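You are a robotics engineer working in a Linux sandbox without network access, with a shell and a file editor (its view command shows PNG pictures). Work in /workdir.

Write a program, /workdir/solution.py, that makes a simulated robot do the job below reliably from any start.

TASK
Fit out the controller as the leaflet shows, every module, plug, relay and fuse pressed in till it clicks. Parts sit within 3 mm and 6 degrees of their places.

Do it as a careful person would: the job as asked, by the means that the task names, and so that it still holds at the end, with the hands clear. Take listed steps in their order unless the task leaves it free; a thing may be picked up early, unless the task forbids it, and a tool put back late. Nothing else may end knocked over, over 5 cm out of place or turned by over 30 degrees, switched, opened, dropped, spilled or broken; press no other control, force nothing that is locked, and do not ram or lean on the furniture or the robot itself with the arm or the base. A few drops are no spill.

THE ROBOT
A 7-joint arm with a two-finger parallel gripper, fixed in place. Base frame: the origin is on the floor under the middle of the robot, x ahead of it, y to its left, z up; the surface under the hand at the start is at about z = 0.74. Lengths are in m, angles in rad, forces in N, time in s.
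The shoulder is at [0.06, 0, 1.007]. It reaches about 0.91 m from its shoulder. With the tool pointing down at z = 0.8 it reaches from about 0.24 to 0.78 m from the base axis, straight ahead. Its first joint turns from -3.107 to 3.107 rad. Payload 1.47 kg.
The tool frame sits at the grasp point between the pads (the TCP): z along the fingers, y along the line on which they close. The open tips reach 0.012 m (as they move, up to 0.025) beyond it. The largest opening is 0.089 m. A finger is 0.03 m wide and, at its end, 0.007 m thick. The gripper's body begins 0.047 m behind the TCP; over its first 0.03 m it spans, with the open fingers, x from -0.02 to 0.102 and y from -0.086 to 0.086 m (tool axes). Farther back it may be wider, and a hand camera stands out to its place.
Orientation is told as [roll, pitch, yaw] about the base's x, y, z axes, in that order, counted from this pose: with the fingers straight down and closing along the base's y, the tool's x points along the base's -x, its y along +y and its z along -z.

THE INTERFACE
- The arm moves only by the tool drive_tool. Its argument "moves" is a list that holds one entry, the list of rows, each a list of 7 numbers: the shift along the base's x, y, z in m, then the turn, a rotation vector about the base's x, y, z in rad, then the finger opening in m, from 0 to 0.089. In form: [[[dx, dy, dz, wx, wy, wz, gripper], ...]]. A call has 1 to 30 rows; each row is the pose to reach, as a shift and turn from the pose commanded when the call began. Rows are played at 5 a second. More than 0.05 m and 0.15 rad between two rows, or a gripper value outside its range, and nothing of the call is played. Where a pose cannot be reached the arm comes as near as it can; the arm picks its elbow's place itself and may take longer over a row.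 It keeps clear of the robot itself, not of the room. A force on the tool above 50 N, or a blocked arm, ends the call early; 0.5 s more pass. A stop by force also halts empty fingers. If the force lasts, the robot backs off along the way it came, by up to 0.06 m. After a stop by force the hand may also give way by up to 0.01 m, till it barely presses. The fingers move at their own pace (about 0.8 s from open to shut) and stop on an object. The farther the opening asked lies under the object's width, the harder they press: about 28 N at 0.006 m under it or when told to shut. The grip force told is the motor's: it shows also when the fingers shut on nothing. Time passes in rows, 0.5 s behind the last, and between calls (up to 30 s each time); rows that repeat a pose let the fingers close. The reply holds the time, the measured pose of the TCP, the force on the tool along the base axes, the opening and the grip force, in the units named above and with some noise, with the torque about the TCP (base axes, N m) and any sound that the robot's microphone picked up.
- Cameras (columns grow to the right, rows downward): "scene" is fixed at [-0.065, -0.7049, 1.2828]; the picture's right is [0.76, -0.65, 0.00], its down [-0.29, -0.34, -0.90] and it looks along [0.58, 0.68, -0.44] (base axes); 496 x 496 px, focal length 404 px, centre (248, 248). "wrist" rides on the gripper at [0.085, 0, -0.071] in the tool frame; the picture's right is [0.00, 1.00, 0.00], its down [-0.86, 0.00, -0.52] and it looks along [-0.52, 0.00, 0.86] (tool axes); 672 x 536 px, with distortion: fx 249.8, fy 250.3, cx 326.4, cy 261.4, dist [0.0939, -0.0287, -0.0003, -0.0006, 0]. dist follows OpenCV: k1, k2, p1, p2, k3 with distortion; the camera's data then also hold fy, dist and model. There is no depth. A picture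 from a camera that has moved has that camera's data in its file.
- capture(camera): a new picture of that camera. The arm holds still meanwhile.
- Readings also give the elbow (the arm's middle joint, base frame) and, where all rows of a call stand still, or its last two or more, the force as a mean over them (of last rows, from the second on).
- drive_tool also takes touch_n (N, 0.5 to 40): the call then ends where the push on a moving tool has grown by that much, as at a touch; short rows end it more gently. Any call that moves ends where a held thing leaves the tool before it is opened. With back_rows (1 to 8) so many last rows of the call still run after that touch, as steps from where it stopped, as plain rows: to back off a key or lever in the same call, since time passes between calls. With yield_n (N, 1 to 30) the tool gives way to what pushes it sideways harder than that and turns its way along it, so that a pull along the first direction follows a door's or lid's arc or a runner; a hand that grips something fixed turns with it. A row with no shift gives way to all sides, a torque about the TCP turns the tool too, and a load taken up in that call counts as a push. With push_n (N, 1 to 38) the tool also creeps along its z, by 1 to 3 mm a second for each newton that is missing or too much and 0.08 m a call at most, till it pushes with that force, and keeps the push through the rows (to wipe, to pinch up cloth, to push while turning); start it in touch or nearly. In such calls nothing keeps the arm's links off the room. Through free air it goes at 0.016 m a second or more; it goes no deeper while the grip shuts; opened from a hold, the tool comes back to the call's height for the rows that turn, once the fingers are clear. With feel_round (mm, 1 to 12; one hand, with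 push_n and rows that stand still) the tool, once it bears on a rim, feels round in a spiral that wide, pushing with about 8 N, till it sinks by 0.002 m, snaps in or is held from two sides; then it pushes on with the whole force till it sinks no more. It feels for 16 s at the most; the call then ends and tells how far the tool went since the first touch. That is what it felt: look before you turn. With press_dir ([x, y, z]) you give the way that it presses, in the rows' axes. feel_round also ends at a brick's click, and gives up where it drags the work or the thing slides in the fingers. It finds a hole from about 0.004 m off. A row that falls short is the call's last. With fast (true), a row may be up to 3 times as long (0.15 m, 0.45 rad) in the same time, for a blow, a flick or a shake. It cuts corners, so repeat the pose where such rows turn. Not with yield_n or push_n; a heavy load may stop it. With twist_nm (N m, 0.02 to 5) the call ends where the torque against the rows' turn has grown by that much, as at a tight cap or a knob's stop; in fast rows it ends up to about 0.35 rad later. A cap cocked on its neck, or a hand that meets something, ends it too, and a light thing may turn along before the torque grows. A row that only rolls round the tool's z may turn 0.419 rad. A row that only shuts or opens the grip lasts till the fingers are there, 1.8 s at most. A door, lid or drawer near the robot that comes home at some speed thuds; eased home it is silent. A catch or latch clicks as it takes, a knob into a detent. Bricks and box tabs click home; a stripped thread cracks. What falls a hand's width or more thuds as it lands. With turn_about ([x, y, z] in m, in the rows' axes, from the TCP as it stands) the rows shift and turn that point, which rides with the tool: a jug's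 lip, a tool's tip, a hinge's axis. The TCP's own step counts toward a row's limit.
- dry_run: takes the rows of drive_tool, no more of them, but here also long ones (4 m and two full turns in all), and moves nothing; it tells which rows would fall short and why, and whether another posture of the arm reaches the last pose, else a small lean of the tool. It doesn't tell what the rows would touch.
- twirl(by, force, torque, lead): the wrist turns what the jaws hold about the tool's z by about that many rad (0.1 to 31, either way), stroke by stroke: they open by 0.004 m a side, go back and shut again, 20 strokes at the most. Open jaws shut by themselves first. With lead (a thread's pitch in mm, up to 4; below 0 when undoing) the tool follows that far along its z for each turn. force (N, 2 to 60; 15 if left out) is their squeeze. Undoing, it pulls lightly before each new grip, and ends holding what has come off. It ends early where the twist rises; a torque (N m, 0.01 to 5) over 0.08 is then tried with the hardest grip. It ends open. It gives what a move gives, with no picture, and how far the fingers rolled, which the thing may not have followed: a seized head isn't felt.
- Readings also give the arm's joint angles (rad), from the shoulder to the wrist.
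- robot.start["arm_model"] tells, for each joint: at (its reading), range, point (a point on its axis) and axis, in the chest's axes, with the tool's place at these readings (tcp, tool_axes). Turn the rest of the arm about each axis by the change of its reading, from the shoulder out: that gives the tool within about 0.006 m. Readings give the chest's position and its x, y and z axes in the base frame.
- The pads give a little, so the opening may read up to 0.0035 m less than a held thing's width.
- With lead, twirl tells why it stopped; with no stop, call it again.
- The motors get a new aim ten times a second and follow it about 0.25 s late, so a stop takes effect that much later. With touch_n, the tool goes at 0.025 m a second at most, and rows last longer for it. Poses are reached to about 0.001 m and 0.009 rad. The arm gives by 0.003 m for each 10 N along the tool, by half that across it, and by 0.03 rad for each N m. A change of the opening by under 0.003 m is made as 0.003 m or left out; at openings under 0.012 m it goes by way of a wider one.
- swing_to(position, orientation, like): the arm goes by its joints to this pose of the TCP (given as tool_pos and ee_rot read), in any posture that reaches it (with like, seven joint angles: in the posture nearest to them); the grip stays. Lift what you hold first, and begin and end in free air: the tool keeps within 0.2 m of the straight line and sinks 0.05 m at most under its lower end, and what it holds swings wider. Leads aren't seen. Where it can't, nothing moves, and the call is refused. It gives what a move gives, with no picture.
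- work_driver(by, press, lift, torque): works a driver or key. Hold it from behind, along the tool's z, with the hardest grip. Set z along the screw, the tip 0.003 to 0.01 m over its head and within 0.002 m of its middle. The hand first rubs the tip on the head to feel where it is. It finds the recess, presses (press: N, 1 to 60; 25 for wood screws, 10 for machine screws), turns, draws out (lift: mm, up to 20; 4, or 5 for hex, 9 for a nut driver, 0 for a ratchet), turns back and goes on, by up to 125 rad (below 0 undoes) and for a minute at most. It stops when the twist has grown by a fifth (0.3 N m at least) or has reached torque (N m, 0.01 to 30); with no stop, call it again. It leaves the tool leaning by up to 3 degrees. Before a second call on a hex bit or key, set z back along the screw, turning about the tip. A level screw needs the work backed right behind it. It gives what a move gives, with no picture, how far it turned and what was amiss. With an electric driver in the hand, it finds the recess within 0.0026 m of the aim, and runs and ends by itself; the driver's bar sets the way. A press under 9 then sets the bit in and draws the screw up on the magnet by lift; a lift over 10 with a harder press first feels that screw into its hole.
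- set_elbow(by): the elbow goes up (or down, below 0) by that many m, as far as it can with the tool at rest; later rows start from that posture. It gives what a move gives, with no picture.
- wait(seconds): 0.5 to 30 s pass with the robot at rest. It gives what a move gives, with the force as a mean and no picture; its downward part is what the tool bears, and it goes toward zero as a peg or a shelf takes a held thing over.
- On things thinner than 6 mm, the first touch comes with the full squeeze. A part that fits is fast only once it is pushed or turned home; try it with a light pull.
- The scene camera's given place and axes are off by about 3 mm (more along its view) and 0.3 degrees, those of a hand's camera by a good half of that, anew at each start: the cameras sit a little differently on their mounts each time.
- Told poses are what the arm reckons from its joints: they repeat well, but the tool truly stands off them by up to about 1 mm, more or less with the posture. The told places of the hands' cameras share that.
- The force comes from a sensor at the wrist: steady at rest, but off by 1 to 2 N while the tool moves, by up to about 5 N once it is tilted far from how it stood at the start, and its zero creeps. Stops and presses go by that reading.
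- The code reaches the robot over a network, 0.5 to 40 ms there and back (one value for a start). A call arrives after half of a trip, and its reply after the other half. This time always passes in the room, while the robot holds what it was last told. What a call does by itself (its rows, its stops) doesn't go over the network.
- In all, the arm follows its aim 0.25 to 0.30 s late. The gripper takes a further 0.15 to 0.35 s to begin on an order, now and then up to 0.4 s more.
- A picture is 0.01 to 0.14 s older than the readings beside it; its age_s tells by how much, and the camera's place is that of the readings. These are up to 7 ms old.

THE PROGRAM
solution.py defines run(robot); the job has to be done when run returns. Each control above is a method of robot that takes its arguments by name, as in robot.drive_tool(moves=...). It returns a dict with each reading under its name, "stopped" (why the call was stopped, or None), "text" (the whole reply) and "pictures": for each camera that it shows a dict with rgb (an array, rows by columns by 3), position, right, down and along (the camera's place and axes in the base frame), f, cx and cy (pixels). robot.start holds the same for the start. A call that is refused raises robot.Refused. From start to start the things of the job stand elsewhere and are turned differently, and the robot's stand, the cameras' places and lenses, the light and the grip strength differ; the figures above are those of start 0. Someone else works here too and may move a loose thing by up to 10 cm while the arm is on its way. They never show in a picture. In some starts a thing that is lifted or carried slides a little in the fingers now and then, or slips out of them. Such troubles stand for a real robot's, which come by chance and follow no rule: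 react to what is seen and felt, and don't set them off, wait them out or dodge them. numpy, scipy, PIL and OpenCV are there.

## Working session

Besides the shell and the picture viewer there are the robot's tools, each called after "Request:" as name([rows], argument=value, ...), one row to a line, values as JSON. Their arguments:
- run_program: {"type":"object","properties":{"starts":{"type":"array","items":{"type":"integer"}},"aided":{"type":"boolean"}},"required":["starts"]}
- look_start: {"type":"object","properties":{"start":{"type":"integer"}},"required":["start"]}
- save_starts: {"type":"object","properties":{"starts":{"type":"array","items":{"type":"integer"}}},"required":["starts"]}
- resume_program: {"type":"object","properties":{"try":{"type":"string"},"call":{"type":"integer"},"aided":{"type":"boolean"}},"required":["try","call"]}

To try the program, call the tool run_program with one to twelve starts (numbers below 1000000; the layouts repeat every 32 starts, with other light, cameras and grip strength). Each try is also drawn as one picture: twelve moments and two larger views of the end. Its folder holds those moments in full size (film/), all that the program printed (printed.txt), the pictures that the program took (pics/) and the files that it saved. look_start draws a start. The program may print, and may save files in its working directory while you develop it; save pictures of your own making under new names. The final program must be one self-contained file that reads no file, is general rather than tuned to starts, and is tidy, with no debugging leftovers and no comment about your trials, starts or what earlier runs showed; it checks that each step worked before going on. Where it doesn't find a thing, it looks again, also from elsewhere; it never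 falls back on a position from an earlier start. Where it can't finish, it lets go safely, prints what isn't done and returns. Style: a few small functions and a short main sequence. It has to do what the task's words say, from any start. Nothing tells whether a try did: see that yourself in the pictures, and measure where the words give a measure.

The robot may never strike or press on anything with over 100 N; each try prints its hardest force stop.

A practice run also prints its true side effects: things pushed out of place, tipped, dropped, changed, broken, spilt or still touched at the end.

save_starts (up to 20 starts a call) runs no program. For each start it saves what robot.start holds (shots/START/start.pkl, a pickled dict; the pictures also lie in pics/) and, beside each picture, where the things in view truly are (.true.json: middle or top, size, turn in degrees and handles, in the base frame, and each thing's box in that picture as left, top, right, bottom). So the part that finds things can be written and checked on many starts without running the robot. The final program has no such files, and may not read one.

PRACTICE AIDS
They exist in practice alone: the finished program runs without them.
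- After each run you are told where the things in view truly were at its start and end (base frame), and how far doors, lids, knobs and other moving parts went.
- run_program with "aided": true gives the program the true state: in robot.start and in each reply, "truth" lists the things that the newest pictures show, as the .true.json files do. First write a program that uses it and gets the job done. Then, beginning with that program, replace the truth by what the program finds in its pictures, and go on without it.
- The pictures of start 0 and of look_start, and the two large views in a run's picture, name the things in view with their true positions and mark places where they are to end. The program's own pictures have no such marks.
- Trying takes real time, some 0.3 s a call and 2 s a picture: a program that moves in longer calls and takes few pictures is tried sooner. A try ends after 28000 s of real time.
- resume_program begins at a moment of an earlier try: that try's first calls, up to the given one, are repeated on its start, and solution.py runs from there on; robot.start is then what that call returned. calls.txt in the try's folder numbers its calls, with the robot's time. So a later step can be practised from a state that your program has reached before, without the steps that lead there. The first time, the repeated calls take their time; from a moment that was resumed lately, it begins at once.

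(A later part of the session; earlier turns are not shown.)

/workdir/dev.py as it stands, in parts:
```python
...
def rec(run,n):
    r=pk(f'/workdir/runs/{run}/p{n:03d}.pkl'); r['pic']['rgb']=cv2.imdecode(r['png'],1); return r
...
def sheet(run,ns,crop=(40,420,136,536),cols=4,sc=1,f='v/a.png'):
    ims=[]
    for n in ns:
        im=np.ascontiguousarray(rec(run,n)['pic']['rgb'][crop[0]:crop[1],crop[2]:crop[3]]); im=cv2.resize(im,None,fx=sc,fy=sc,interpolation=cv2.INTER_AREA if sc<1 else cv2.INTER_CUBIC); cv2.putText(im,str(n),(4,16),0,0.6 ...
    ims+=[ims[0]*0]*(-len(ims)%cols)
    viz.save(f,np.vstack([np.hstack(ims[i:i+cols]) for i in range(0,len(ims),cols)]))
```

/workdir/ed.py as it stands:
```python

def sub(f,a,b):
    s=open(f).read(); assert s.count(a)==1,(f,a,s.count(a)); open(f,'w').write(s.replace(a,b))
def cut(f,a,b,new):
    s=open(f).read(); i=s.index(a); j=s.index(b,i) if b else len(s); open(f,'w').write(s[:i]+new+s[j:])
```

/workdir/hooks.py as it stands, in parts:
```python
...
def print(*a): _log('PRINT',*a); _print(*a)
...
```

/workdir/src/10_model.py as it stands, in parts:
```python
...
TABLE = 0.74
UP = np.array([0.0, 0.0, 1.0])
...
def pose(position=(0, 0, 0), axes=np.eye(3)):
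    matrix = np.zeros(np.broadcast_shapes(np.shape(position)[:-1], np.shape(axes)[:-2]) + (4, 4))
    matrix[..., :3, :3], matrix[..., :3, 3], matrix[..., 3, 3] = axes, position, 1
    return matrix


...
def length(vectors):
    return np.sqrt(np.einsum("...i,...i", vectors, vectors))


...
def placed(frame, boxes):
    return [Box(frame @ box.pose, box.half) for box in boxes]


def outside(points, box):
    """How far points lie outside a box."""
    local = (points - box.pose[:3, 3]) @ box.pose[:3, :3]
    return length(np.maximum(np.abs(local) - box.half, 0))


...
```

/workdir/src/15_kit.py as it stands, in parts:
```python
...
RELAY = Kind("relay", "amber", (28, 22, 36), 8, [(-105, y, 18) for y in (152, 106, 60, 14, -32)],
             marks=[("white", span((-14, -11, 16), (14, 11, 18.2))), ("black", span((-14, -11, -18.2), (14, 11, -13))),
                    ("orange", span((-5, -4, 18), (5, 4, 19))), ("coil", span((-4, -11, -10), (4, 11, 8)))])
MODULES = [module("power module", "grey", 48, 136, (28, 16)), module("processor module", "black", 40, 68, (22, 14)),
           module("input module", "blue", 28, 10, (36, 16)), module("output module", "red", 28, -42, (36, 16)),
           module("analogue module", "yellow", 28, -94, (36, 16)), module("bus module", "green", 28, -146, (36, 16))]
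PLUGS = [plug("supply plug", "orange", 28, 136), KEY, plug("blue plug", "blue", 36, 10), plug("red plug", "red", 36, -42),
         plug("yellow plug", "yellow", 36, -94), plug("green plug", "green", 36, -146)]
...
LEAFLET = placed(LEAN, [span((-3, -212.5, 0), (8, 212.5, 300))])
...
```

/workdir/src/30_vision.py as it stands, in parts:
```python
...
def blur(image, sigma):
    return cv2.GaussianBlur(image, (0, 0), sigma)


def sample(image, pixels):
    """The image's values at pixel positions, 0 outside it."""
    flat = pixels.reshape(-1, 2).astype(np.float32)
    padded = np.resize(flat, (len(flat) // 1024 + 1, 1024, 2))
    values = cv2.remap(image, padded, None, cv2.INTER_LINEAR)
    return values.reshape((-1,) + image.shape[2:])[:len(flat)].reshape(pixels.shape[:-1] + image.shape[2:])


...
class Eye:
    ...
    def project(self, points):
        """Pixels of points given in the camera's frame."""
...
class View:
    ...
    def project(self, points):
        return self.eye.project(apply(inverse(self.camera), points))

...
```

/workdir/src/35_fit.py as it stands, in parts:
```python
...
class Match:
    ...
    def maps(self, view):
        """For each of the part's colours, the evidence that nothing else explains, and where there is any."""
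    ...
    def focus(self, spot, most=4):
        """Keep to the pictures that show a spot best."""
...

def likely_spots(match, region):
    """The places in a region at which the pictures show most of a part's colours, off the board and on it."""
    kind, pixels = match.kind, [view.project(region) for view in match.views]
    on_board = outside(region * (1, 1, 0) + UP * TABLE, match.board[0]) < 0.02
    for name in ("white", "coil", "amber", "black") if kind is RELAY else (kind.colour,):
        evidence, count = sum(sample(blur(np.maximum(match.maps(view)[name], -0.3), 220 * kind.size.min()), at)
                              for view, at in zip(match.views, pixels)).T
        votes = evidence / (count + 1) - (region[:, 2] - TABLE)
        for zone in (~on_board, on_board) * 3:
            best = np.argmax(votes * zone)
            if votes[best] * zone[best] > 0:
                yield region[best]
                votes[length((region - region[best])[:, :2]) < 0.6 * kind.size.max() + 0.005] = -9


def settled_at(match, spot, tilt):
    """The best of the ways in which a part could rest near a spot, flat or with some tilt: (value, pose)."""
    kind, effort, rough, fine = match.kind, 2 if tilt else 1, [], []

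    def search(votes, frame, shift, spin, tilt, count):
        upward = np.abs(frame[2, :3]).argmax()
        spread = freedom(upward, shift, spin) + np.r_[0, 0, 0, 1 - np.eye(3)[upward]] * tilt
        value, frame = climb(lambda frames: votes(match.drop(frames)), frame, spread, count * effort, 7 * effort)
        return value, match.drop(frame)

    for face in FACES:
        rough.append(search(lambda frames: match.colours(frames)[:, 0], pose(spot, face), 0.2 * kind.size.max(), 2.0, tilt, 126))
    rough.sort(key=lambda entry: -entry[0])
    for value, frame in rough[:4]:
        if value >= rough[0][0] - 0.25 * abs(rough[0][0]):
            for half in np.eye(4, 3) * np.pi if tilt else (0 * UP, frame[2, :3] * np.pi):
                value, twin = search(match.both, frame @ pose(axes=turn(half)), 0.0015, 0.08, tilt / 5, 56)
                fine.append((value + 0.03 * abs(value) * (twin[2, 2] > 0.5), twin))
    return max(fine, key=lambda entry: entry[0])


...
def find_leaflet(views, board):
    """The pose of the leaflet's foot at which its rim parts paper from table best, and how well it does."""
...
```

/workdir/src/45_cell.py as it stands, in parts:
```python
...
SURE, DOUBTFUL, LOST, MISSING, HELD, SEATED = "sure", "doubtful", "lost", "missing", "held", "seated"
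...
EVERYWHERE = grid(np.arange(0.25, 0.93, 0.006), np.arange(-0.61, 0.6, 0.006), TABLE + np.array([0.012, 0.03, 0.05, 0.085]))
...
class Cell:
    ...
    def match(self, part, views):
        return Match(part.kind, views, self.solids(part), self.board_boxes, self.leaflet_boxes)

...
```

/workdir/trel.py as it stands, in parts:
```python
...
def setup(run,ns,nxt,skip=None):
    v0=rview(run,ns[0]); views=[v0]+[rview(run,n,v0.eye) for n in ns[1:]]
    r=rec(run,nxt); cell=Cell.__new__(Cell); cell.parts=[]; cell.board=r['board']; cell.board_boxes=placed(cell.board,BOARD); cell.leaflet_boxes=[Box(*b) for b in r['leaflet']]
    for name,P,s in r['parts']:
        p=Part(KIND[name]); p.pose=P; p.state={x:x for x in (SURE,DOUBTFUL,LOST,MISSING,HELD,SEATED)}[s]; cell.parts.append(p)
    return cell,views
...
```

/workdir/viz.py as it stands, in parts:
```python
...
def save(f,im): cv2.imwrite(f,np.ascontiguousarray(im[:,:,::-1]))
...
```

```bash
cd /workdir && cat src/50_main.py; cat hooks.py
```

```text
# ---------------------------------------------------------------- the job

def make_room(cell, part, depth=2):
    """A part and its move to a free spot: the part itself, or else a neighbour that is in its way; or None."""
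    kinematics, loose = cell.arm.kinematics, cell.among(SURE, DOUBTFUL)
    move = plan_aside(part.kind, part.pose, cell.obstacles(part), kinematics)
    if move:
        return part, move
    move = depth and plan_aside(part.kind, part.pose, cell.obstacles(*loose), kinematics)
    hand = placed(part.pose @ move.grip, hand_boxes(move.breadth + 2 * PLAY)) if move else []
    blockers = [other for other in loose if other is not part and clearance(other.pose[None], other.kind.bulk, hand)[0] < PLAY]
    return next(filter(None, (make_room(cell, other, depth - 1) for other in blockers)), None)


def choose(cell, kind, seat):
    """The part to take next and its move: towards the seat, or else to make room."""
    parts = sorted(cell.locate(kind), key=lambda part: length(part.pose[:3, 3] - seat[:3, 3]))
    for part in parts:
        move = part.misses < 2 and plan_move(kind, part.pose, seat, cell.obstacles(part), cell.arm.kinematics)
        if move:
            return part, move
    choice = make_room(cell, parts[0])
    if choice is None:
        parts[0].state = DOUBTFUL
        raise Trouble("the hand has no room to take it")
    return choice


def pick(cell, part, move):
    """Take a part with the planned grip, looking at it before and after."""
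    arm, planned, width = cell.arm, part.pose, part.kind.size[move.axis]
    cell.travel(raised(planned @ move.grip, 0.07), min(OPEN, move.breadth + 2 * PLAY))
    cell.review([cell.look()], planned[:3, 3], 0.13)
    if cell.among(LOST) or apart(part.pose, planned)[0] > 0.004:
        raise Trouble("things are not where they were")
    tool, part.state, part.misses = part.pose @ move.grip, LOST, part.misses + 1
    cell.check(arm.drive(raised(tool, 0.05), touch_n=6))
    cell.check(arm.drive(tool, touch_n=6) or apart(arm.tool, tool)[0] < 0.008)
    arm.set_fingers(0)
    view, askew = cell.look(), move.breadth > width + MM
    held = inverse(arm.tool) @ part.pose if askew else find_held(cell.match(part, [view]), part.pose, move.axis)
    if held is None or not width - 0.004 < arm.gap < move.breadth + 0.002:
        arm.set_fingers(move.breadth + 2 * PLAY)
        raise Trouble("the fingers did not shut on it squarely")
    cell.hold, part.state, part.misses = Hold(part, move, held, view), HELD, 0


def measure_hold(cell):
    """Where the part now sits in the hand."""
    part, move, held, before = cell.hold
    held = follow_slide(part.kind, held, move.axis, before, cell.look())
    cell.check()
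    return held


def carry(cell, goal, height):
    """Bring the held part to a height above a goal; returns the tool pose that puts it at the goal."""
    cell.travel(raised(goal, height) @ inverse(cell.hold.held))
    tool = goal @ inverse(measure_hold(cell))
    cell.arm.drive(raised(tool, height), touch_n=5)
    cell.check()
    return tool


def release(cell, frame, state):
    """Let go of the held part, which is at a pose, and rise from it."""
    (part, move, _, _), cell.hold = cell.hold, None
    part.pose, part.state = frame, state
    cell.arm.set_fingers(move.breadth + 2 * PLAY)
    cell.arm.drive(raised(cell.arm.tool, 0.055))


def set_down(cell, rest):
    """Stand the held part on the table."""
    tool = carry(cell, rest, 0.012)
    cell.arm.drive(raised(tool, -4 * MM), touch_n=3)
    cell.check()
    release(cell, rest, DOUBTFUL)


def press_flat(cell, part):
    """Press a part that has snapped in down with the fingertips, so that it sits flat."""
    arm = cell.arm
    opening, top = (0.012, 35 * MM) if part.kind.keyed else (0, part.kind.size[2] / 2)
    tool = part.pose @ pose(UP * (top + tip_length(opening)), attitude(0, 0))
    for _ in range(3):
        cell.travel(raised(tool, 0.02), opening)
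        arm.drive(raised(tool, -3 * MM), touch_n=3)
        arm.press(slant=0.42)
        excess = arm.tool[2, 3] - tool[2, 3]
        arm.drive(raised(arm.tool, 0.04))
        if -2 * MM < excess < 3 * MM:
            return
    part.state = DOUBTFUL
    raise Trouble("it does not sit flat")


def insert(cell, seat):
    """Feel the held part into its socket and push it until it snaps."""
    arm, part, snaps = cell.arm, cell.hold.part, cell.arm.snaps
    for _ in range(6):
        tool = carry(cell, seat, part.kind.depth + 4 * MM)
        arm.drive(tool, touch_n=3)
        cell.check()
        if arm.tool[2, 3] < tool[2, 3] + part.kind.depth + 2 * MM:
            arm.press(feel_round=5)
        if arm.snaps > snaps:
            return release(cell, seat, SEATED)
        arm.drive(raised(arm.tool, 0.03))
    raise Trouble("it does not snap home")


def let_go(cell):
    """Put back what the hand still holds, and rise clear of the parts."""
    arm = cell.arm
    try:
        if cell.hold:
            set_down(cell, cell.hold.part.pose)
    except Trouble:
        if cell.hold:
            arm.drive(raised(arm.tool, TABLE - arm.tool[2, 3]), touch_n=3)
            release(cell, arm.tool @ cell.hold.held, LOST)
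    arm.drive(raised(arm.tool, np.clip(TABLE + 0.12 - arm.tool[2, 3], 0, 0.06)))


def fit(cell, kind, seat):
    """Bring a part of a kind into a seat, starting afresh whenever something goes wrong."""
    for _ in range(14):
        try:
            part, move = choose(cell, kind, seat)
            pick(cell, part, move)
            if move.goal is seat:
                insert(cell, seat)
                press_flat(cell, part)
                return True
            set_down(cell, move.goal)
        except Trouble as trouble:
            print(f"{kind.name}: {trouble}")
            let_go(cell)
    return False


def run(robot):
    cell, steps = Cell(robot), [(kind, seat) for kind in ORDER for seat in kind.seats]
    try:
        cell.find_fixtures()
        while steps and fit(cell, steps[0][0], cell.board @ steps[0][1]):
            steps.pop(0)
        cell.travel(pose((0.45, 0, 1.0), attitude(0, 0)), OPEN)
    except Trouble as trouble:
        print(trouble)
    print("Not fitted: " + ", ".join(kind.name for kind, _ in steps) if steps else "All parts are fitted.")


# ================= dev hooks
import pickle, time, zlib
np.set_printoptions(precision=1, suppress=True, linewidth=200)
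_NAMES={'grey power module':'power module','orange supply plug':'supply plug','black processor module':'processor module','purple memory key':'memory key','blue input module':'input module','blue terminal plug':'blue plug','red output module':'output module','red terminal plug':'red plug','yellow analogue module':'analogue module','yellow terminal plug':'yellow plug','green bus module':'bus module','green terminal plug':'green plug','plug-in relay':'relay'}
class _D: limit=2700; n=0; t0=time.time(); time=0; truth=None; cell=None; log=open('log.txt','w',buffering=1)
_print=print
def _log(*a): _print(f'[{_D.time:.0f}|{time.time()-_D.t0:.0f}|p{_D.n}]',*a,file=_D.log)
def print(*a): _log('PRINT',*a); _print(*a)
def _P(P): return 'None' if P is None else f'{P[:3,3]*1000} yaw{np.degrees(heading(P[:3,0])):.0f} up{np.round(P[2,:3],2).tolist()}'
def _err(kind,P):
    ts=[t for t in _D.truth or [] if _NAMES.get(t['name'])==kind.name]
    if not ts or P is None: return ''
    t=min(ts,key=lambda t:length(np.array(t['centre'])-P[:3,3]))
    c=(P@np.r_[0.0015*kind.keyed,0,0.0035*kind.keyed,1])[:3]
    return f" ERR{(c-t['centre'])*1000} dyaw{wrapped(heading(P[:3,0])-np.radians(t['yaw']+90))*57.3:.0f} tilt{t['tilt']}"
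_note=Arm.note
def _note2(self,reply):
    _note(self,reply); _D.time=reply['time']; _D.reply=reply
    e=[l for l in reply['text'].split('\n') if l and not l.startswith(('time','tool_pos','ee_rot','force','torque','finger_gap','gripper_force','joint','elbow','chest')) and 'mean' not in l]
    e=[x for x in e if not any(w in x for w in ('as much as was asked','heard: snap','it sank and bears','since the first touch','stops so far'))]
    if e and _D.time>0: _log('   reply',[x[:110] for x in e])
    if getattr(_D,'goal',None) is not None: _log('     ',(self.tool[:3,3]-_D.goal[:3,3])*1000,self.force,np.degrees(turn_between(_D.goal,self.tool)))
Arm.note=_note2
_press=Arm.press
def _press2(self,**k):
    s=self.snaps; t=self.tool; _press(self,**k); _log('  press',k,'snaps',self.snaps-s,'went',(self.tool-t)[:3,3]*1000,self.force)
Arm.press=_press2
_swing=Arm.swing
def _swing2(self,goal,joints):
    try: r=_swing(self,goal,joints)
    except self.robot.Refused as e: _log('   REFUSED',str(e)[:300],np.round(self.joints,2).tolist(),np.round(joints,2).tolist()); raise
    if not r or np.abs(self.joints-joints).max()>0.4: _log('   swing',r,np.round(self.joints-joints,2).tolist(),apart(self.tool,goal))
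    return r
Arm.swing=_swing2
_drive=Arm.drive
def _drive2(self,goal,**k):
    r=_drive(self,goal,**k)
    if not r and getattr(_D,'goal',None) is None: _log('   drive fell short',(self.tool[:3,3]-goal[:3,3])*1000,np.degrees(turn_between(goal,self.tool)),self.force,str(self.stopped)[:20])
    return r
Arm.drive=_drive2
def _look(self):
    r=self.robot.capture(camera='wrist'); pic=r['pictures']['wrist']; _D.truth=r.get('truth'); _D.cell=self; _D.n+=1
    pickle.dump(dict(pic={k:v for k,v in pic.items() if k!='rgb'},png=cv2.imencode('.png',pic['rgb'])[1],tool=self.arm.tool,gap=self.arm.gap,joints=self.arm.joints,truth=_D.truth,mount=self.eye.mount,to_tool=self.eye.to_tool,table=self.eye.table,board=self.board,leaflet=[tuple(b) for b in self.leaflet_boxes],parts=[(p.kind.name,p.pose,p.state) for p in self.parts],held=self.hold and self.hold.held),open(f'p{_D.n:03d}.pkl','wb'))
    if time.time()-_D.t0>_D.limit: raise RuntimeError('dev time limit')
    v=View(self.eye,pic,self.arm.gap); v.n=_D.n; return v
Cell.look=_look
def _wrap(owner,name,before=None,after=None):
    f=getattr(owner,name) if owner else globals()[name]
    def g(*a,**k):
        if before: before(*a,**k)
        r=f(*a,**k)
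        if after: after(r,*a,**k)
        return r
    setattr(owner,name,g) if owner else globals().__setitem__(name,g)
_wrap(None,'find_board',after=lambda r,*a:_log('board',round(r[0],2),_P(r[1])))
_wrap(None,'find_leaflet',after=lambda r,*a:_log('leaflet',round(r[0],2),_P(r[1])))
_wrap(None,'calibrate',after=lambda r,eye,*a:_log('calibrated',_P(r),eye.mount[:3,3]*1000))
_wrap(None,'find_part',after=lambda r,m,region,*a:_log(' find',m.kind.name,[v.n for v in m.views],'region',np.round(np.r_[region.mean(0)[:2],np.ptp(region[:,0])/2],3).tolist(),round(r[0],2),_P(r[1]),_err(m.kind,r[1])))
_wrap(Match,'refine',after=lambda r,m,f:_log('  refine',m.kind.name,np.round(m.quality(r),2).tolist(),'moved',(r-f)[:3,3]*1000,_err(m.kind,r),'DENIED' if m.quality(r).sum()<0.45 else ''))
_wrap(None,'choose',after=lambda r,cell,kind,seat:_log('MOVE',r[0].kind.name,'seat' if r[1].goal is seat else 'to '+_P(r[1].goal),'from',_P(r[0].pose),'axis',r[1].axis,'SKEW' if r[1].breadth>r[0].kind.size[r[1].axis]+MM else '',f'lean {np.degrees(np.arccos(min(1,-(r[0].pose@r[1].grip)[2,2]))):.0f} twist {twist(r[0].pose@r[1].grip):.1f} tip',(r[1].grip@np.r_[0,0,tip_length(r[0].kind.size[r[1].axis]),1])[:3]*1000))
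_wrap(None,'follow_slide',after=lambda r,kind,held,axis,before,now:_log('  slide',1.0,(inverse(held)@r)[:3,3]*1000,np.degrees(turn_between(held,r)),_err(kind,now.tool@r)))
_wrap(None,'find_held',after=lambda r,m,f,axis:_log('  held',None if r is None else ((m.views[0].tool@r-f)[:3,3]*1000,np.round(m.quality(m.views[0].tool@r),2).tolist(),_err(m.kind,m.views[0].tool@r))))
_wrap(None,'pick',after=lambda r,cell,*a:_log('  gripped',cell.arm.gap,_D.reply['gripper_force']))
_wrap(Cell,'examine',before=lambda cell,part:_log(' EXAMINE',part.kind.name,part.state))
_wrap(Cell,'survey',before=lambda cell:_log(' SURVEY'))
```

```bash
cd /workdir && cat tsurv.py trel.py dev.py; ls runs; nproc; free -m; df -h . | tail -1
```

```text
from trel import *
from multiprocessing import Pool
def one(run):
    cell,views=setup(run,list(range(9,19)),18); t=time.time(); out=[]
    w,F=find_leaflet(views,cell.board); cell.leaflet_boxes=placed(F,LEAFLET)
    for part in cell.parts:
        w=cell.search(part,views,EVERYWHERE); out.append(f'{w:.2f}'[1:]+('' if part.pose is None or part.pose[2,2]>0.999 else '!'))
        if w>0.5: part.state=SURE
    print(run[4:],' '.join(out),f'{time.time()-t:.0f}s',flush=True)
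if __name__=='__main__':
  with Pool(2) as p: p.map(one,sys.argv[1:] or [os.path.basename(d) for d in sorted(glob.glob('runs/019*'))]+['018_start32','018_start37','018_start39','018_start40','015_start6','015_start9'],1)
from dev import *
def setup(run,ns,nxt,skip=None):
    v0=rview(run,ns[0]); views=[v0]+[rview(run,n,v0.eye) for n in ns[1:]]
    r=rec(run,nxt); cell=Cell.__new__(Cell); cell.parts=[]; cell.board=r['board']; cell.board_boxes=placed(cell.board,BOARD); cell.leaflet_boxes=[Box(*b) for b in r['leaflet']]
    for name,P,s in r['parts']:
        p=Part(KIND[name]); p.pose=P; p.state={x:x for x in (SURE,DOUBTFUL,LOST,MISSING,HELD,SEATED)}[s]; cell.parts.append(p)
    return cell,views
if __name__=='__main__':
  for run,ns,nxt,true,region in (('019_start36',[86,87,88],88,(0.434,-0.106,0.758),(0.446,-0.164)),('019_start36',list(range(9,19)),19,(0.409,0.321,0.758),None)):
    cell,views=setup(run,ns,nxt); part=[p for p in cell.parts if p.kind is RELAY and p.state in (LOST,MISSING)][0]
    m=cell.match(part,views); R=EVERYWHERE if region is None else EVERYWHERE[length(EVERYWHERE[:,:2]-region)<0.26]
    pixels=[v.project(R) for v in views]; near=length((R-true)[:,:2])<0.015
    for name in ('white','coil','amber','black','orange'):
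        if name not in m.maps(views[0]): continue
        ev,c=sum(sample(blur(np.maximum(m.maps(v)[name],-0.3),220*RELAY.size.min()),at) for v,at in zip(views,pixels)).T
        votes=ev/(c+1)-(R[:,2]-TABLE); print(name,votes[near].max().round(2),votes.max().round(2),R[votes.argmax()])
    print([ (s*1000).round().tolist() for s in likely_spots(m,R)])
    m.focus(np.array(true)); F=settled_at(m,np.array(true),0)[1]; print(m.worth(F),m.quality(F),F[:3,3])
print(Counter(RELAY.skin[2]) if 0 else {c:int((RELAY.skin[2]==c).sum()) for c in set(RELAY.skin[2])})
import pickle, glob, sys, time, json, os
for f in sorted(glob.glob('/workdir/src/[1-5]*.py')): exec(compile(open(f).read(),f,'exec'))
np.set_printoptions(precision=2,suppress=True,linewidth=200)
NAMES={'grey power module':'power module','orange supply plug':'supply plug','black processor module':'processor module','purple memory key':'memory key','blue input module':'input module','blue terminal plug':'blue plug','red output module':'output module','red terminal plug':'red plug','yellow analogue module':'analogue module','yellow terminal plug':'yellow plug','green bus module':'bus module','green terminal plug':'green plug','plug-in relay':'relay'}
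KIND={k.name:k for k in ORDER}
def tpose(t):
    kind=KIND[NAMES[t['name']]]
    R=turn(UP*np.radians(t['yaw']+90)); p=np.array(t['centre']); p[2]=t['foot_top_z'][0]+kind.size[2]/2
    if kind.keyed: p=p-R[:,0]*0.0015
    return kind,pose(p,R)
def pk(f): return pickle.load(open(f,'rb'))
def truth0(s): return [tpose(t) for t in json.load(open(f'/workdir/shots/{s}/pics/000_scene.true.json'))['things']]
import viz
def rec(run,n):
    r=pk(f'/workdir/runs/{run}/p{n:03d}.pkl'); r['pic']['rgb']=cv2.imdecode(r['png'],1); return r
def rview(run,n,eye=None):
    r=rec(run,n)
    if eye is None: eye=Eye(r['pic'],r['tool']); eye.mount=r['mount']; eye.table=r['table']; eye.to_tool=r.get('to_tool',eye.to_tool)
    v=View(eye,r['pic'],r['gap']); v.r=r; return v
def draw(v,boxes,im,col=(255,255,255),sc=1,off=(0,0)):
    for b in boxes:
        c=apply(b.pose,grid(*np.outer(b.half,(-1,1))))
        for i in range(8):
            for j in (1,2,4):
                if i<i^j:
                    u=(v.project(np.linspace(c[i],c[i^j],8))-off+0.5)*sc-0.5
                    if np.abs(u).max()<3000: cv2.polylines(im,[(u*8).astype(np.int32)],False,col,1,cv2.LINE_AA,3)
def sheet(run,ns,crop=(40,420,136,536),cols=4,sc=1,f='v/a.png'):
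    ims=[]
    for n in ns:
        im=np.ascontiguousarray(rec(run,n)['pic']['rgb'][crop[0]:crop[1],crop[2]:crop[3]]); im=cv2.resize(im,None,fx=sc,fy=sc,interpolation=cv2.INTER_AREA if sc<1 else cv2.INTER_CUBIC); cv2.putText(im,str(n),(4,16),0,0.6,(255,0,255),2); ims.append(im)
    ims+=[ims[0]*0]*(-len(ims)%cols)
    viz.save(f,np.vstack([np.hstack(ims[i:i+cols]) for i in range(0,len(ims),cols)]))
012_start1
013_start1
014_start1
015_start6
015_start9
016_start6
016_start9
017_start6
017_start9
018_start32
018_start33
018_start34
018_start35
018_start36
018_start37
018_start39
018_start40
019_start33
019_start34
019_start35
019_start36
019_start42
019_start43
019_start44
019_start45
020_start33
021_start33
2
               total        used        free      shared  buff/cache   available
Mem:            3987         365        3417          13         434        3621
Swap:              0           0           0
/dev/vda        252G  3.1G   79G   4% /
```

```bash
cd /workdir && export OMP_NUM_THREADS=1 OPENBLAS_NUM_THREADS=1 && cat > trel2.py <<'E'
from trel import *
for run in sys.argv[1:]:
    cell,views=setup(run,list(range(9,19)),18)
    w,F=find_leaflet(views,cell.board); cell.leaflet_boxes=placed(F,LEAFLET)
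    later=rec(run,19)
    print(run,'leaflet',F[:3,3])
    rel=[P for n,P,s in later['parts'] if n=='relay' and P is not None]
    for p,(n,P,s) in zip(cell.parts,later['parts']):
        if p.kind.name in [k.name for k in MODULES+PLUGS] and P is not None: p.pose=P; p.state=SURE
    print('relays',[(P[:3,3]*1000).round().tolist() for P in rel])
    for part in [p for p in cell.parts if p.kind is RELAY]:
        m=cell.match(part,views)
        print([(s*1000).round().astype(int).tolist() for s in likely_spots(m,EVERYWHERE)])
        w=cell.search(part,views,EVERYWHERE); print(round(w,2),None if part.pose is None else part.pose[:3,3]*1000)
        if w>0.5: part.state=SURE
E
python3 trel2.py 019_start42 018_start39
```

```text
{'coil': 12, 'orange': 4, 'black': 44, 'white': 20, 'amber': 108}
019_start42 leaflet [0.78 0.09 0.74]
relays [[405.0, 146.0, 758.0], [467.0, -342.0, 758.0], [660.0, -149.0, 781.0], [539.0, -140.0, 754.0], [536.0, -138.0, 765.0]]
[[460, -340, 770], [574, -82, 752], [412, -280, 770], [568, -112, 752], [802, 152, 752], [574, -160, 752], [514, -322, 752], [406, 146, 752], [658, -448, 752], [520, -322, 752], [646, -160, 752], [406, 146, 752], [538, 86, 752], [676, -424, 752], [538, 128, 752], [724, -256, 752], [550, -214, 752], [658, -436, 752], [598, -106, 752], [514, -460, 752], [598, 140, 752]]
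0.69 [ 466.85 -342.2   758.  ]
[[412, -280, 770], [574, -82, 752], [802, 152, 752], [568, -112, 752], [886, 236, 752], [574, -160, 752], [514, -322, 752], [406, 146, 752], [658, -448, 752], [520, -322, 752], [646, -160, 752], [406, 146, 752], [538, 86, 752], [676, -424, 752], [538, 128, 752], [724, -256, 752], [550, -214, 752], [658, -436, 752], [598, -106, 752], [514, -460, 752], [598, 140, 752]]
0.64 [ 421.43 -283.64  758.  ]
[[802, 152, 752], [574, -82, 752], [886, 236, 752], [568, -112, 752], [862, 254, 752], [574, -160, 752], [514, -322, 752], [406, 146, 752], [658, -448, 752], [520, -322, 752], [646, -160, 752], [406, 146, 752], [538, 86, 752], [676, -424, 752], [538, 128, 752], [724, -256, 752], [550, -214, 752], [658, -436, 752], [598, -106, 752], [514, -460, 752], [598, 140, 752]]
0.7 [405.16 145.9  758.  ]
[[802, 152, 752], [574, -82, 752], [886, 236, 752], [568, -112, 752], [862, 254, 752], [574, -160, 752], [514, -322, 752], [658, -448, 752], [682, -430, 752], [520, -322, 752], [646, -160, 752], [676, -424, 752], [538, 86, 752], [442, -598, 752], [538, 128, 752], [724, -256, 752], [550, -214, 752], [658, -436, 752], [598, -106, 752], [514, -460, 752], [598, 140, 752]]
0.23 [623.32 113.65 779.03]
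[[802, 152, 752], [574, -82, 752], [886, 236, 752], [568, -112, 752], [862, 254, 752], [574, -160, 752], [514, -322, 752], [658, -448, 752], [682, -430, 752], [520, -322, 752], [646, -160, 752], [676, -424, 752], [538, 86, 752], [442, -598, 752], [538, 128, 752], [724, -256, 752], [550, -214, 752], [658, -436, 752], [598, -106, 752], [514, -460, 752], [598, 140, 752]]
0.21 [796.08 132.05 816.9 ]
018_start39 leaflet [ 0.78 -0.06  0.74]
relays [[467.0, -146.0, 758.0], [451.0, 176.0, 758.0], [459.0, 395.0, 758.0], [671.0, -124.0, 756.0], [629.0, 113.0, 778.0]]
[[460, -148, 770], [574, -70, 752], [796, -256, 752], [574, -106, 752], [796, 50, 752], [574, -166, 752], [586, -376, 752], [466, -148, 752], [454, 176, 752], [736, -406, 752], [538, 86, 752], [454, 176, 752], [538, 38, 752], [766, -400, 752], [538, 128, 752], [688, 242, 752], [676, 98, 752], [706, -310, 752], [640, 146, 752], [688, 272, 790], [610, 146, 752]]
0.66 [ 467.48 -145.91  758.  ]
[[796, -256, 752], [574, -70, 752], [796, 50, 752], [574, -106, 752], [796, 92, 752], [574, -166, 752], [586, -376, 752], [454, 176, 752], [754, -412, 752], [736, -406, 752], [538, 86, 752], [454, 176, 752], [538, 38, 752], [766, -400, 752], [538, 128, 752], [688, 242, 752], [676, 98, 752], [706, -310, 752], [640, 146, 752], [688, 272, 790], [610, 146, 752]]
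0.7 [451.24 175.74 758.  ]
[[796, -256, 752], [574, -70, 752], [796, 50, 752], [574, -106, 752], [796, 92, 752], [574, -166, 752], [586, -376, 752], [754, -412, 752], [460, 398, 770], [736, -406, 752], [538, 86, 752], [766, -400, 752], [538, 38, 752], [586, -370, 752], [538, 128, 752], [688, 242, 752], [676, 98, 752], [706, -310, 752], [640, 146, 752], [688, 272, 790], [610, 146, 752]]
0.69 [458.69 394.6  758.  ]
[[796, -256, 752], [574, -70, 752], [796, 50, 752], [574, -106, 752], [796, 92, 752], [574, -166, 752], [586, -376, 752], [754, -412, 752], [628, -334, 825], [736, -406, 752], [538, 86, 752], [766, -400, 752], [538, 38, 752], [586, -370, 752], [538, 128, 752], [688, 242, 752], [676, 98, 752], [706, -310, 752], [640, 146, 752], [688, 272, 790], [610, 146, 752]]
0.23 [624.3   83.69 776.96]
[[796, -256, 752], [574, -70, 752], [796, 50, 752], [574, -106, 752], [796, 92, 752], [574, -166, 752], [586, -376, 752], [754, -412, 752], [628, -334, 825], [736, -406, 752], [538, 86, 752], [766, -400, 752], [538, 38, 752], [586, -370, 752], [538, 128, 752], [688, 242, 752], [676, 98, 752], [706, -310, 752], [640, 146, 752], [688, 272, 790], [610, 146, 752]]
0.27 [816.67   6.26 839.75]
```

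```bash
cd /workdir && export OMP_NUM_THREADS=1 OPENBLAS_NUM_THREADS=1 && ls shots; python3 - <<'E'
from dev import *
for run in ('019_start42','018_start39'):
    r=rec(run,18)
    print([(t['name'],t['centre']) for t in r['truth'] if 'relay' in t['name']])
    r=rec(run,1)
    print([(t['name'],t['centre']) for t in r['truth'] if 'relay' in t['name']])
sheet('019_start42',range(9,19),crop=(0,536,0,672),cols=4,sc=0.7)
E
grep -n "find relay" runs/019_start42/log.txt | head -20
```

```text
0
1
10
11
12
13
14
15
2
3
4
5
6
7
8
9
[('plug-in relay', [0.437, 0.272, 0.758]), ('plug-in relay', [0.421, -0.282, 0.758]), ('plug-in relay', [0.441, 0.211, 0.758]), ('plug-in relay', [0.466, -0.341, 0.758])]
[('plug-in relay', [0.437, 0.272, 0.758]), ('plug-in relay', [0.421, -0.282, 0.758]), ('plug-in relay', [0.441, 0.211, 0.758]), ('plug-in relay', [0.466, -0.341, 0.758])]
[('plug-in relay', [0.459, 0.394, 0.758]), ('plug-in relay', [0.467, -0.145, 0.758]), ('plug-in relay', [0.451, 0.176, 0.758]), ('plug-in relay', [0.468, -0.251, 0.758])]
[('plug-in relay', [0.459, 0.394, 0.758]), ('plug-in relay', [0.467, -0.145, 0.758]), ('plug-in relay', [0.451, 0.176, 0.758]), ('plug-in relay', [0.468, -0.251, 0.758])]
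18:[56|80|p18]  find relay [9, 10, 11, 12, 13, 14, 15, 16, 17, 18] region [0.589, -0.007, 0.339] 0.7 [405.2 146.  758. ] yaw-26 up[0.0, 0.0, 1.0]  ERR[-35.8 -65.    0. ] dyaw-16 tilt0
19:[56|89|p18]  find relay [9, 10, 11, 12, 13, 14, 15, 16, 17, 18] region [0.589, -0.007, 0.339] 0.69 [ 466.8 -342.2  758. ] yaw-35 up[0.0, 0.0, 1.0]  ERR[ 0.8 -1.2  0. ] dyaw1 tilt0
22:[56|137|p18]  find relay [9, 10, 11, 12, 13, 14, 15, 16, 17, 18] region [0.589, -0.007, 0.339] 0.24 [ 659.8 -149.2  780.9] yaw-138 up[0.49, 0.76, -0.43]  ERR[193.8 191.8  22.9] dyaw-102 tilt0
25:[56|174|p18]  find relay [9, 10, 11, 12, 13, 14, 15, 16, 17, 18] region [0.589, -0.007, 0.339] 0.22 [ 539.4 -140.2  754. ] yaw0 up[1.0, 0.0, 0.0]  ERR[118.4 141.8  -4. ] dyaw21 tilt0
28:[56|201|p18]  find relay [9, 10, 11, 12, 13, 14, 15, 16, 17, 18] region [0.589, -0.007, 0.339] 0.26 [ 535.6 -137.8  764.6] yaw176 up[-0.59, 0.21, -0.78]  ERR[114.6 144.2   6.6] dyaw-163 tilt0
35:[101|239|p21]  find relay [19, 20, 21] region [0.66, -0.149, 0.258] 0.6 [ 421.1 -284.1  758. ] yaw-22 up[0.0, 0.0, 1.0]  ERR[ 0.1 -2.1  0. ] dyaw-1 tilt0
44:[117|263|p24]  find relay [22, 23, 24] region [0.539, -0.14, 0.258] 0.24 [ 613.1 -126.2  789.1] yaw-28 up[0.83, -0.3, -0.47]  ERR[192.1 155.8  31.1] dyaw-7 tilt0
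55:[143|291|p27]  find relay [25, 26, 27] region [0.536, -0.138, 0.255] 0.22 [ 621.  -129.1  773.2] yaw179 up[0.01, 0.84, -0.55]  ERR[200.  152.9  15.2] dyaw-160 tilt0
92:[228|364|p40]  find relay [31, 32, 33, 34, 35, 36, 37, 38, 39, 40] region [0.589, -0.007, 0.339] 0.71 [438.2 271.2 758. ] yaw6 up[0.0, 0.0, 1.0]  ERR[ 1.2 -0.8  0. ] dyaw0 tilt0
93:[228|367|p40]  find relay [31, 32, 33, 34, 35, 36, 37, 38, 39, 40] region [0.589, -0.007, 0.339] 0.67 [442.  209.4 758. ] yaw-10 up[0.0, 0.0, 1.0]  ERR[ 1.  -1.6  0. ] dyaw0 tilt0
225:[767|828|p85]  find relay [83, 84, 85] region [0.421, -0.284, 0.045] 0.73 [ 421.2 -283.7  758. ] yaw-21 up[0.0, 0.0, 1.0]  ERR[ 0.2 -1.7  0. ] dyaw-0 tilt0
```

View /workdir/v/a.png

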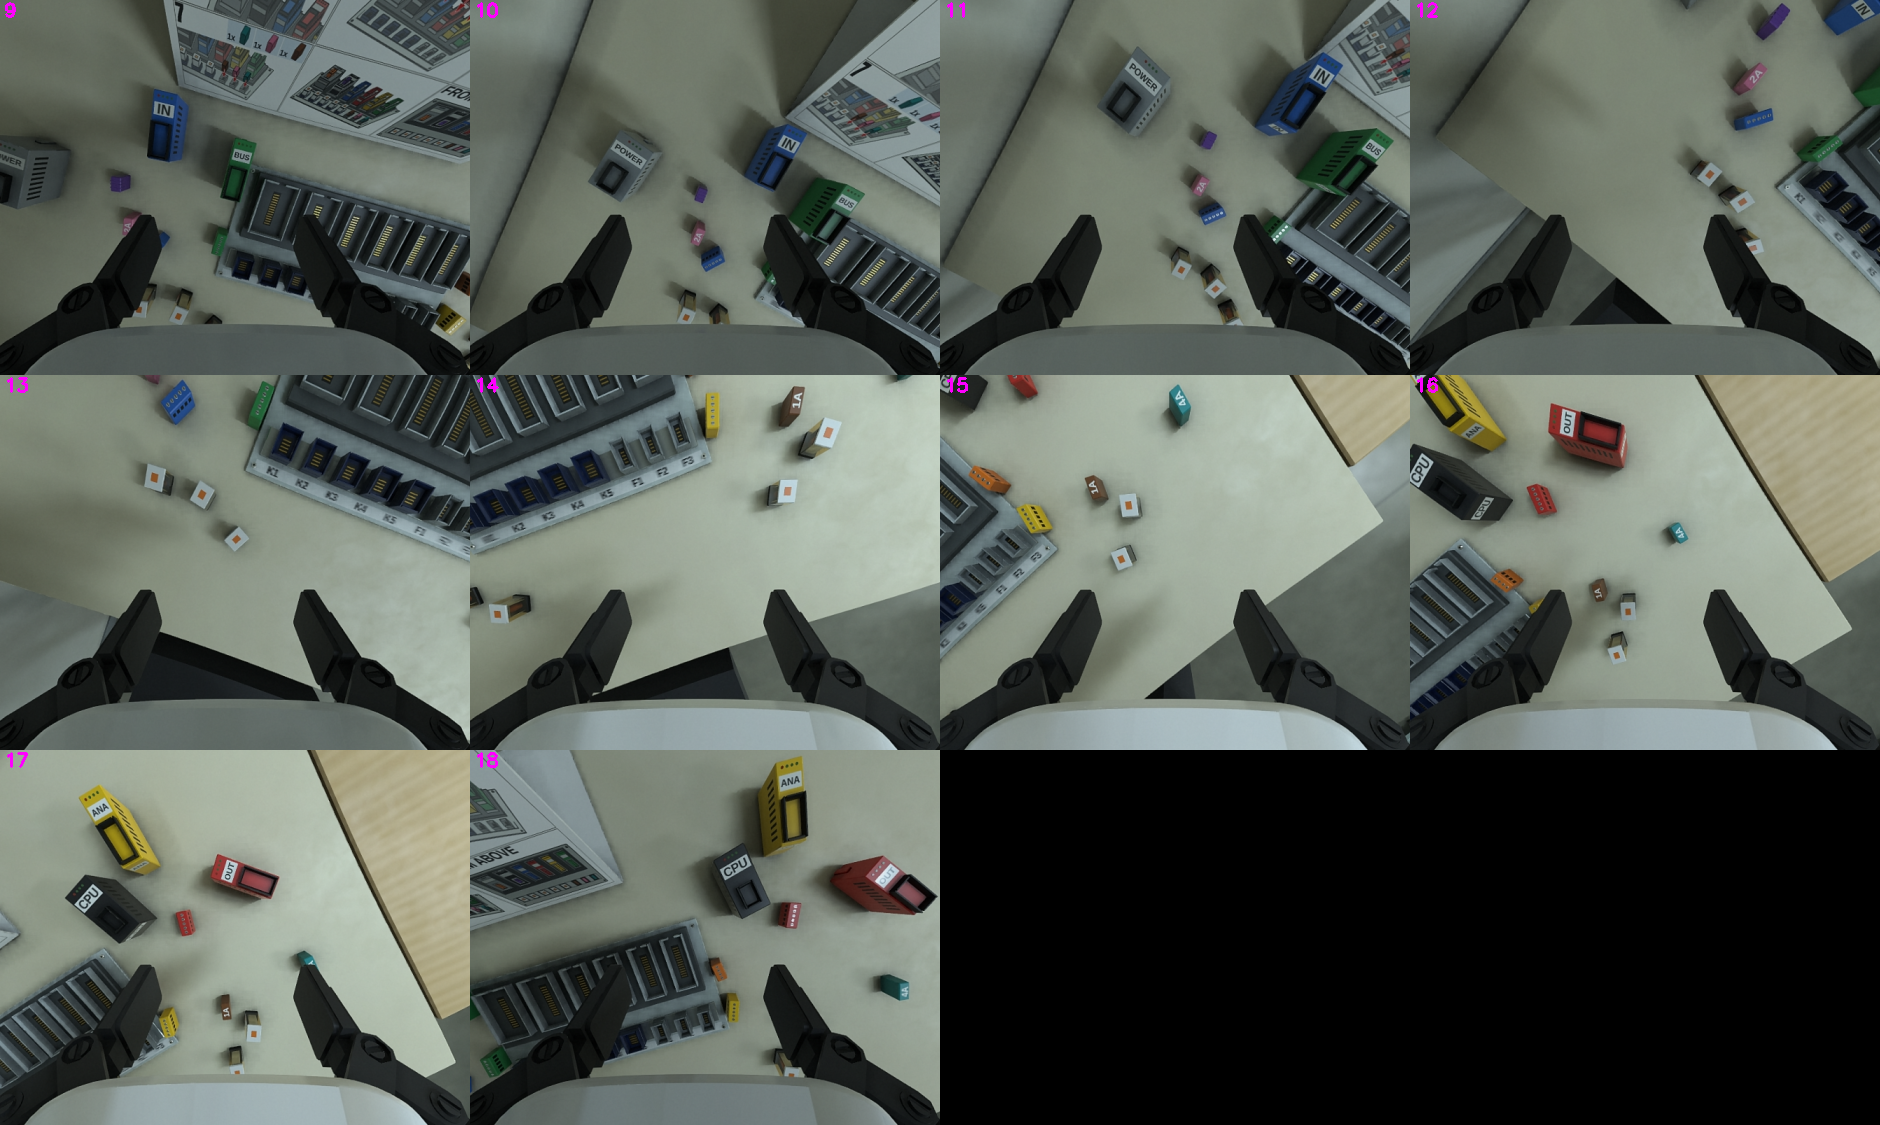

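```bash
cd /workdir && export OMP_NUM_THREADS=1 OPENBLAS_NUM_THREADS=1 && python3 - <<'E'
from trel import *
rows=[]
for run,trues in (('019_start42',[(0.437,0.272),(0.441,0.211)]),('018_start39',[(0.468,-0.251)])):
    cell,views=setup(run,list(range(9,19)),18)
    w,F=find_leaflet(views,cell.board); cell.leaflet_boxes=placed(F,LEAFLET)
    part=[p for p in cell.parts if p.kind is RELAY][0]
    m=cell.match(part,views); R=EVERYWHERE; pixels=[v.project(R) for v in views]
    for name in ('white','coil','amber','black','orange'):
        ev,c=sum(sample(blur(np.maximum(m.maps(v)[name],-0.3),220*RELAY.size.min()),at) for v,at in zip(views,pixels)).T
        votes=ev/(c+1)-(R[:,2]-TABLE); print(name,[votes[length(R[:,:2]-t)<0.015].max().round(2) for t in trues],votes.max().round(2),R[votes.argmax()])
    for t in trues:
        m.focus(np.r_[t,0.76])
        for v in m.used[:3]:
            u=v.project(np.r_[t,0.76][None])[0].astype(int)
            ims=[v.rgb]+[np.repeat(np.uint8(np.clip(128+127*m.maps(v)[n][...,0],0,255))[...,None],3,2) for n in ('white','coil','amber','black','orange')]
            rows.append(np.hstack([cv2.resize(cv2.getRectSubPix(i,(64,64),tuple(map(float,u))),None,fx=2,fy=2) for i in ims]))
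viz.save('v/a.png',np.vstack(rows))
E
```

```text
{'black': 44, 'white': 20, 'orange': 4, 'coil': 12, 'amber': 108}
white [np.float64(0.28), np.float64(0.27)] 0.67 [ 0.75 -0.27  0.79]
coil [np.float64(0.0), np.float64(-0.02)] 0.7 [ 0.62 -0.22  0.75]
amber [np.float64(0.14), np.float64(0.15)] 0.37 [ 0.55 -0.23  0.75]
black [np.float64(-0.01), np.float64(0.23)] 0.73 [ 0.73 -0.26  0.75]
orange [np.float64(-0.04), np.float64(-0.06)] 0.59 [ 0.62 -0.23  0.77]
white [np.float64(0.2)] 0.66 [ 0.72 -0.27  0.79]
coil [np.float64(-0.01)] 0.71 [ 0.62 -0.26  0.75]
amber [np.float64(0.13)] 0.38 [ 0.47 -0.32  0.75]
black [np.float64(-0.06)] 0.67 [ 0.67 -0.26  0.79]
orange [np.float64(-0.06)] 0.67 [ 0.62 -0.26  0.75]
```

View /workdir/v/a.png

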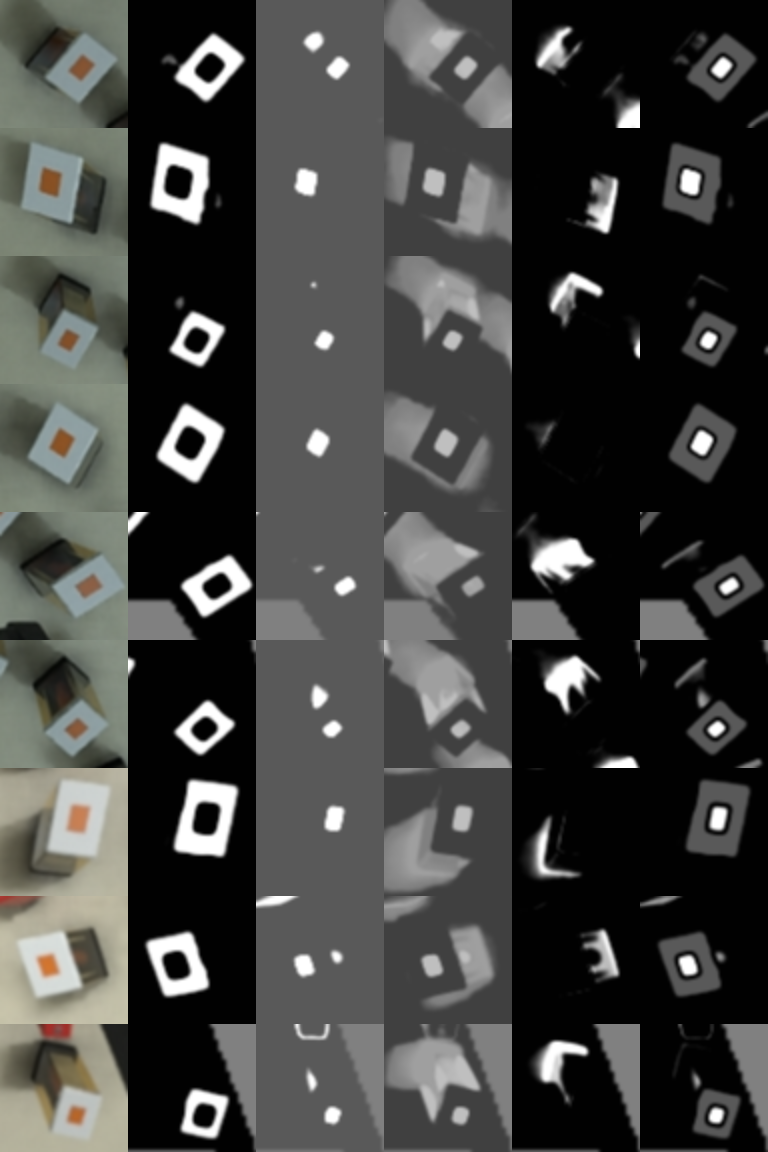

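```bash
cd /workdir && export OMP_NUM_THREADS=1 OPENBLAS_NUM_THREADS=1 && python3 - <<'E'
from ed import *
cut('src/35_fit.py','def likely_spots','def settled_at','''def likely_spots(match, region):
    """The places in a region at which the pictures show most of a part's colours, off the board and on it."""
    kind, ground = match.kind, region * (1, 1, 0) + UP * TABLE
    on_board, in_front = outside(ground, match.board[0]) < 0.02, outside(ground, match.leaflet[1]) > 0
    for names in [("white", "coil", "black"), ("coil",), ("amber",)] if kind is RELAY else [(kind.colour,)]:
        maps = [np.max([match.maps(view)[name] for name in names], 0) for view in match.views]
        evidence, count = sum(sample(blur(np.maximum(image, -0.3), 220 * kind.size.min()), view.project(region))
                              for view, image in zip(match.views, maps)).T
        votes = in_front * evidence / (count + 1) - (region[:, 2] - TABLE)
        for zone in (~on_board, on_board, ~on_board) * 3:
            best = np.argmax(votes * zone)
            if votes[best] * zone[best] > 0:
                yield region[best]
                votes[length((region - region[best])[:, :2]) < 0.6 * kind.size.max() + 0.005] = -9


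''')
E
sed -n '/^def likely_spots/,/^def settled_at/p' src/35_fit.py; python3 tsurv.py; cat teval.py
```

```text
def likely_spots(match, region):
    """The places in a region at which the pictures show most of a part's colours, off the board and on it."""
    kind, ground = match.kind, region * (1, 1, 0) + UP * TABLE
    on_board, in_front = outside(ground, match.board[0]) < 0.02, outside(ground, match.leaflet[1]) > 0
    for names in [("white", "coil", "black"), ("coil",), ("amber",)] if kind is RELAY else [(kind.colour,)]:
        maps = [np.max([match.maps(view)[name] for name in names], 0) for view in match.views]
        evidence, count = sum(sample(blur(np.maximum(image, -0.3), 220 * kind.size.min()), view.project(region))
                              for view, image in zip(match.views, maps)).T
        votes = in_front * evidence / (count + 1) - (region[:, 2] - TABLE)
        for zone in (~on_board, on_board, ~on_board) * 3:
            best = np.argmax(votes * zone)
            if votes[best] * zone[best] > 0:
                yield region[best]
                votes[length((region - region[best])[:, :2]) < 0.6 * kind.size.max() + 0.005] = -9


def settled_at(match, spot, tilt):
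{'white': 20, 'coil': 12, 'amber': 108, 'orange': 4, 'black': 44}
start33 .60 .83 .73 .78 .81 .81 .71 .58 .74 .84 .84 .70 .62 .72 .67 .70 .69 .58 .55 .69 16s
start34 .65 .67 .63 .78 .76 .72 .73 .51 .72 .81 .84 .70 .66 .68 .68 .67 .62 .53 .32! .56 26s
start35 .59 .62 .72 .71 .73 .68 .71 .50 .69 .73 .79 .59 .63 .63 .60 .61 .62 .50 .39! .59 22s
start36 .39 .67 .64 .71 .74 .75 .74 .50 .67 .80 .81 .63 .67 .68 .55 .58 .66 .55 .46 .57 32s
start42 .69 .69 .75 .71 .74 .77 .65 .53 .86 .85 .90 .74 .69 .64 .70 .69 .67 .60 .43 .62 25s
start43 .67 .68 .77 .71 .78 .77 .79 .55 .76 .86 .81 .71 .66 .63 .70 .70 .65 .51 .57 .67 17s
start44 .69 .66 .76 .75 .81 .78 .68 .56 .78 .88 .82 .73 .70 .68 .61 .67 .69 .51 .55 .63 15s
start32 .65 .66 .66 .75 .78 .75 .73 .54 .75 .87 .83 .75 .63 .71 .65 .68 .66 .55 .49 .58 14s
start45 .66 .76 .71 .76 .77 .68 .76 .52 .72 .75 .80 .68 .61 .60 .68 .70 .67 .46 .44! .61 25s
start37 .73 .57 .76 .75 .81 .76 .68 .56 .85 .90 .88 .76 .80 .71 .64 .76 .71 .61 .53 .66 17s
start39 .71 .70 .63 .73 .79 .78 .81 .51 .72 .82 .87 .75 .70 .65 .69 .72 .56 .66 .54 .63 25s
start40 .69 .69 .65 .72 .75 .77 .78 .54 .77 .84 .86 .75 .66 .70 .69 .68 .67 .57 .43 .56 28s
start6 .63 .66 .68 .74 .78 .79 .76 .56 .83 .84 .84 .75 .70 .70 .66 .68 .68 .51 .49 .68 14s
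start9 .68 .67 .74 .77 .74 .80 .70 .56 .72 .80 .81 .68 .62 .67 .64 .66 .65 .60 .55 .60 13s
from crop import *
from multiprocessing import Pool
C=cases()
HARD=[22,23,31,33,34,36,37,41,48,51,52,54,56,57,60,64,66,69,71,95,96,100,101,103,104,105,107,118,130,134,135,137,139,141]
def one(i):
    m,region,t=setup(*C[i][:4]); t0=time.time(); q,P=find_part(m,region); dt=time.time()-t0
    s=f'{i} {C[i][1]} was {C[i][4]} now {q:.2f} {dt:.0f}s'
    if P is not None:
        c=(P@np.r_[0.0015*m.kind.keyed,0,0.0035*m.kind.keyed,1])[:3]; m.focus(P[:3,3])
        ts=[t for t in m.views[-1].r['truth'] if NAMES.get(t['name'])==m.kind.name]
        s+=f' q{m.quality(P)} z{P[2,3]*1000-740:.0f} tilt{np.degrees(np.arccos(np.clip(P[2,2],-1,1))):.0f}'
        if ts: t=min(ts,key=lambda t:length(c-t['centre'])); e=length(c-t['centre'])*1000; s+=f"/{t['tilt']} err {e:.1f}"+(' <<<<' if e>4 else '')
        else: s+=f' at {P[:3,3]*1000}'
    print(s,flush=True); return i,P
if __name__=='__main__':
    ids=list(map(int,sys.argv[1:])) or HARD
    with Pool(2) as p: R=dict(p.map(one,ids,1))
    pickle.dump(R,open('v/eval.pkl','wb'))
```

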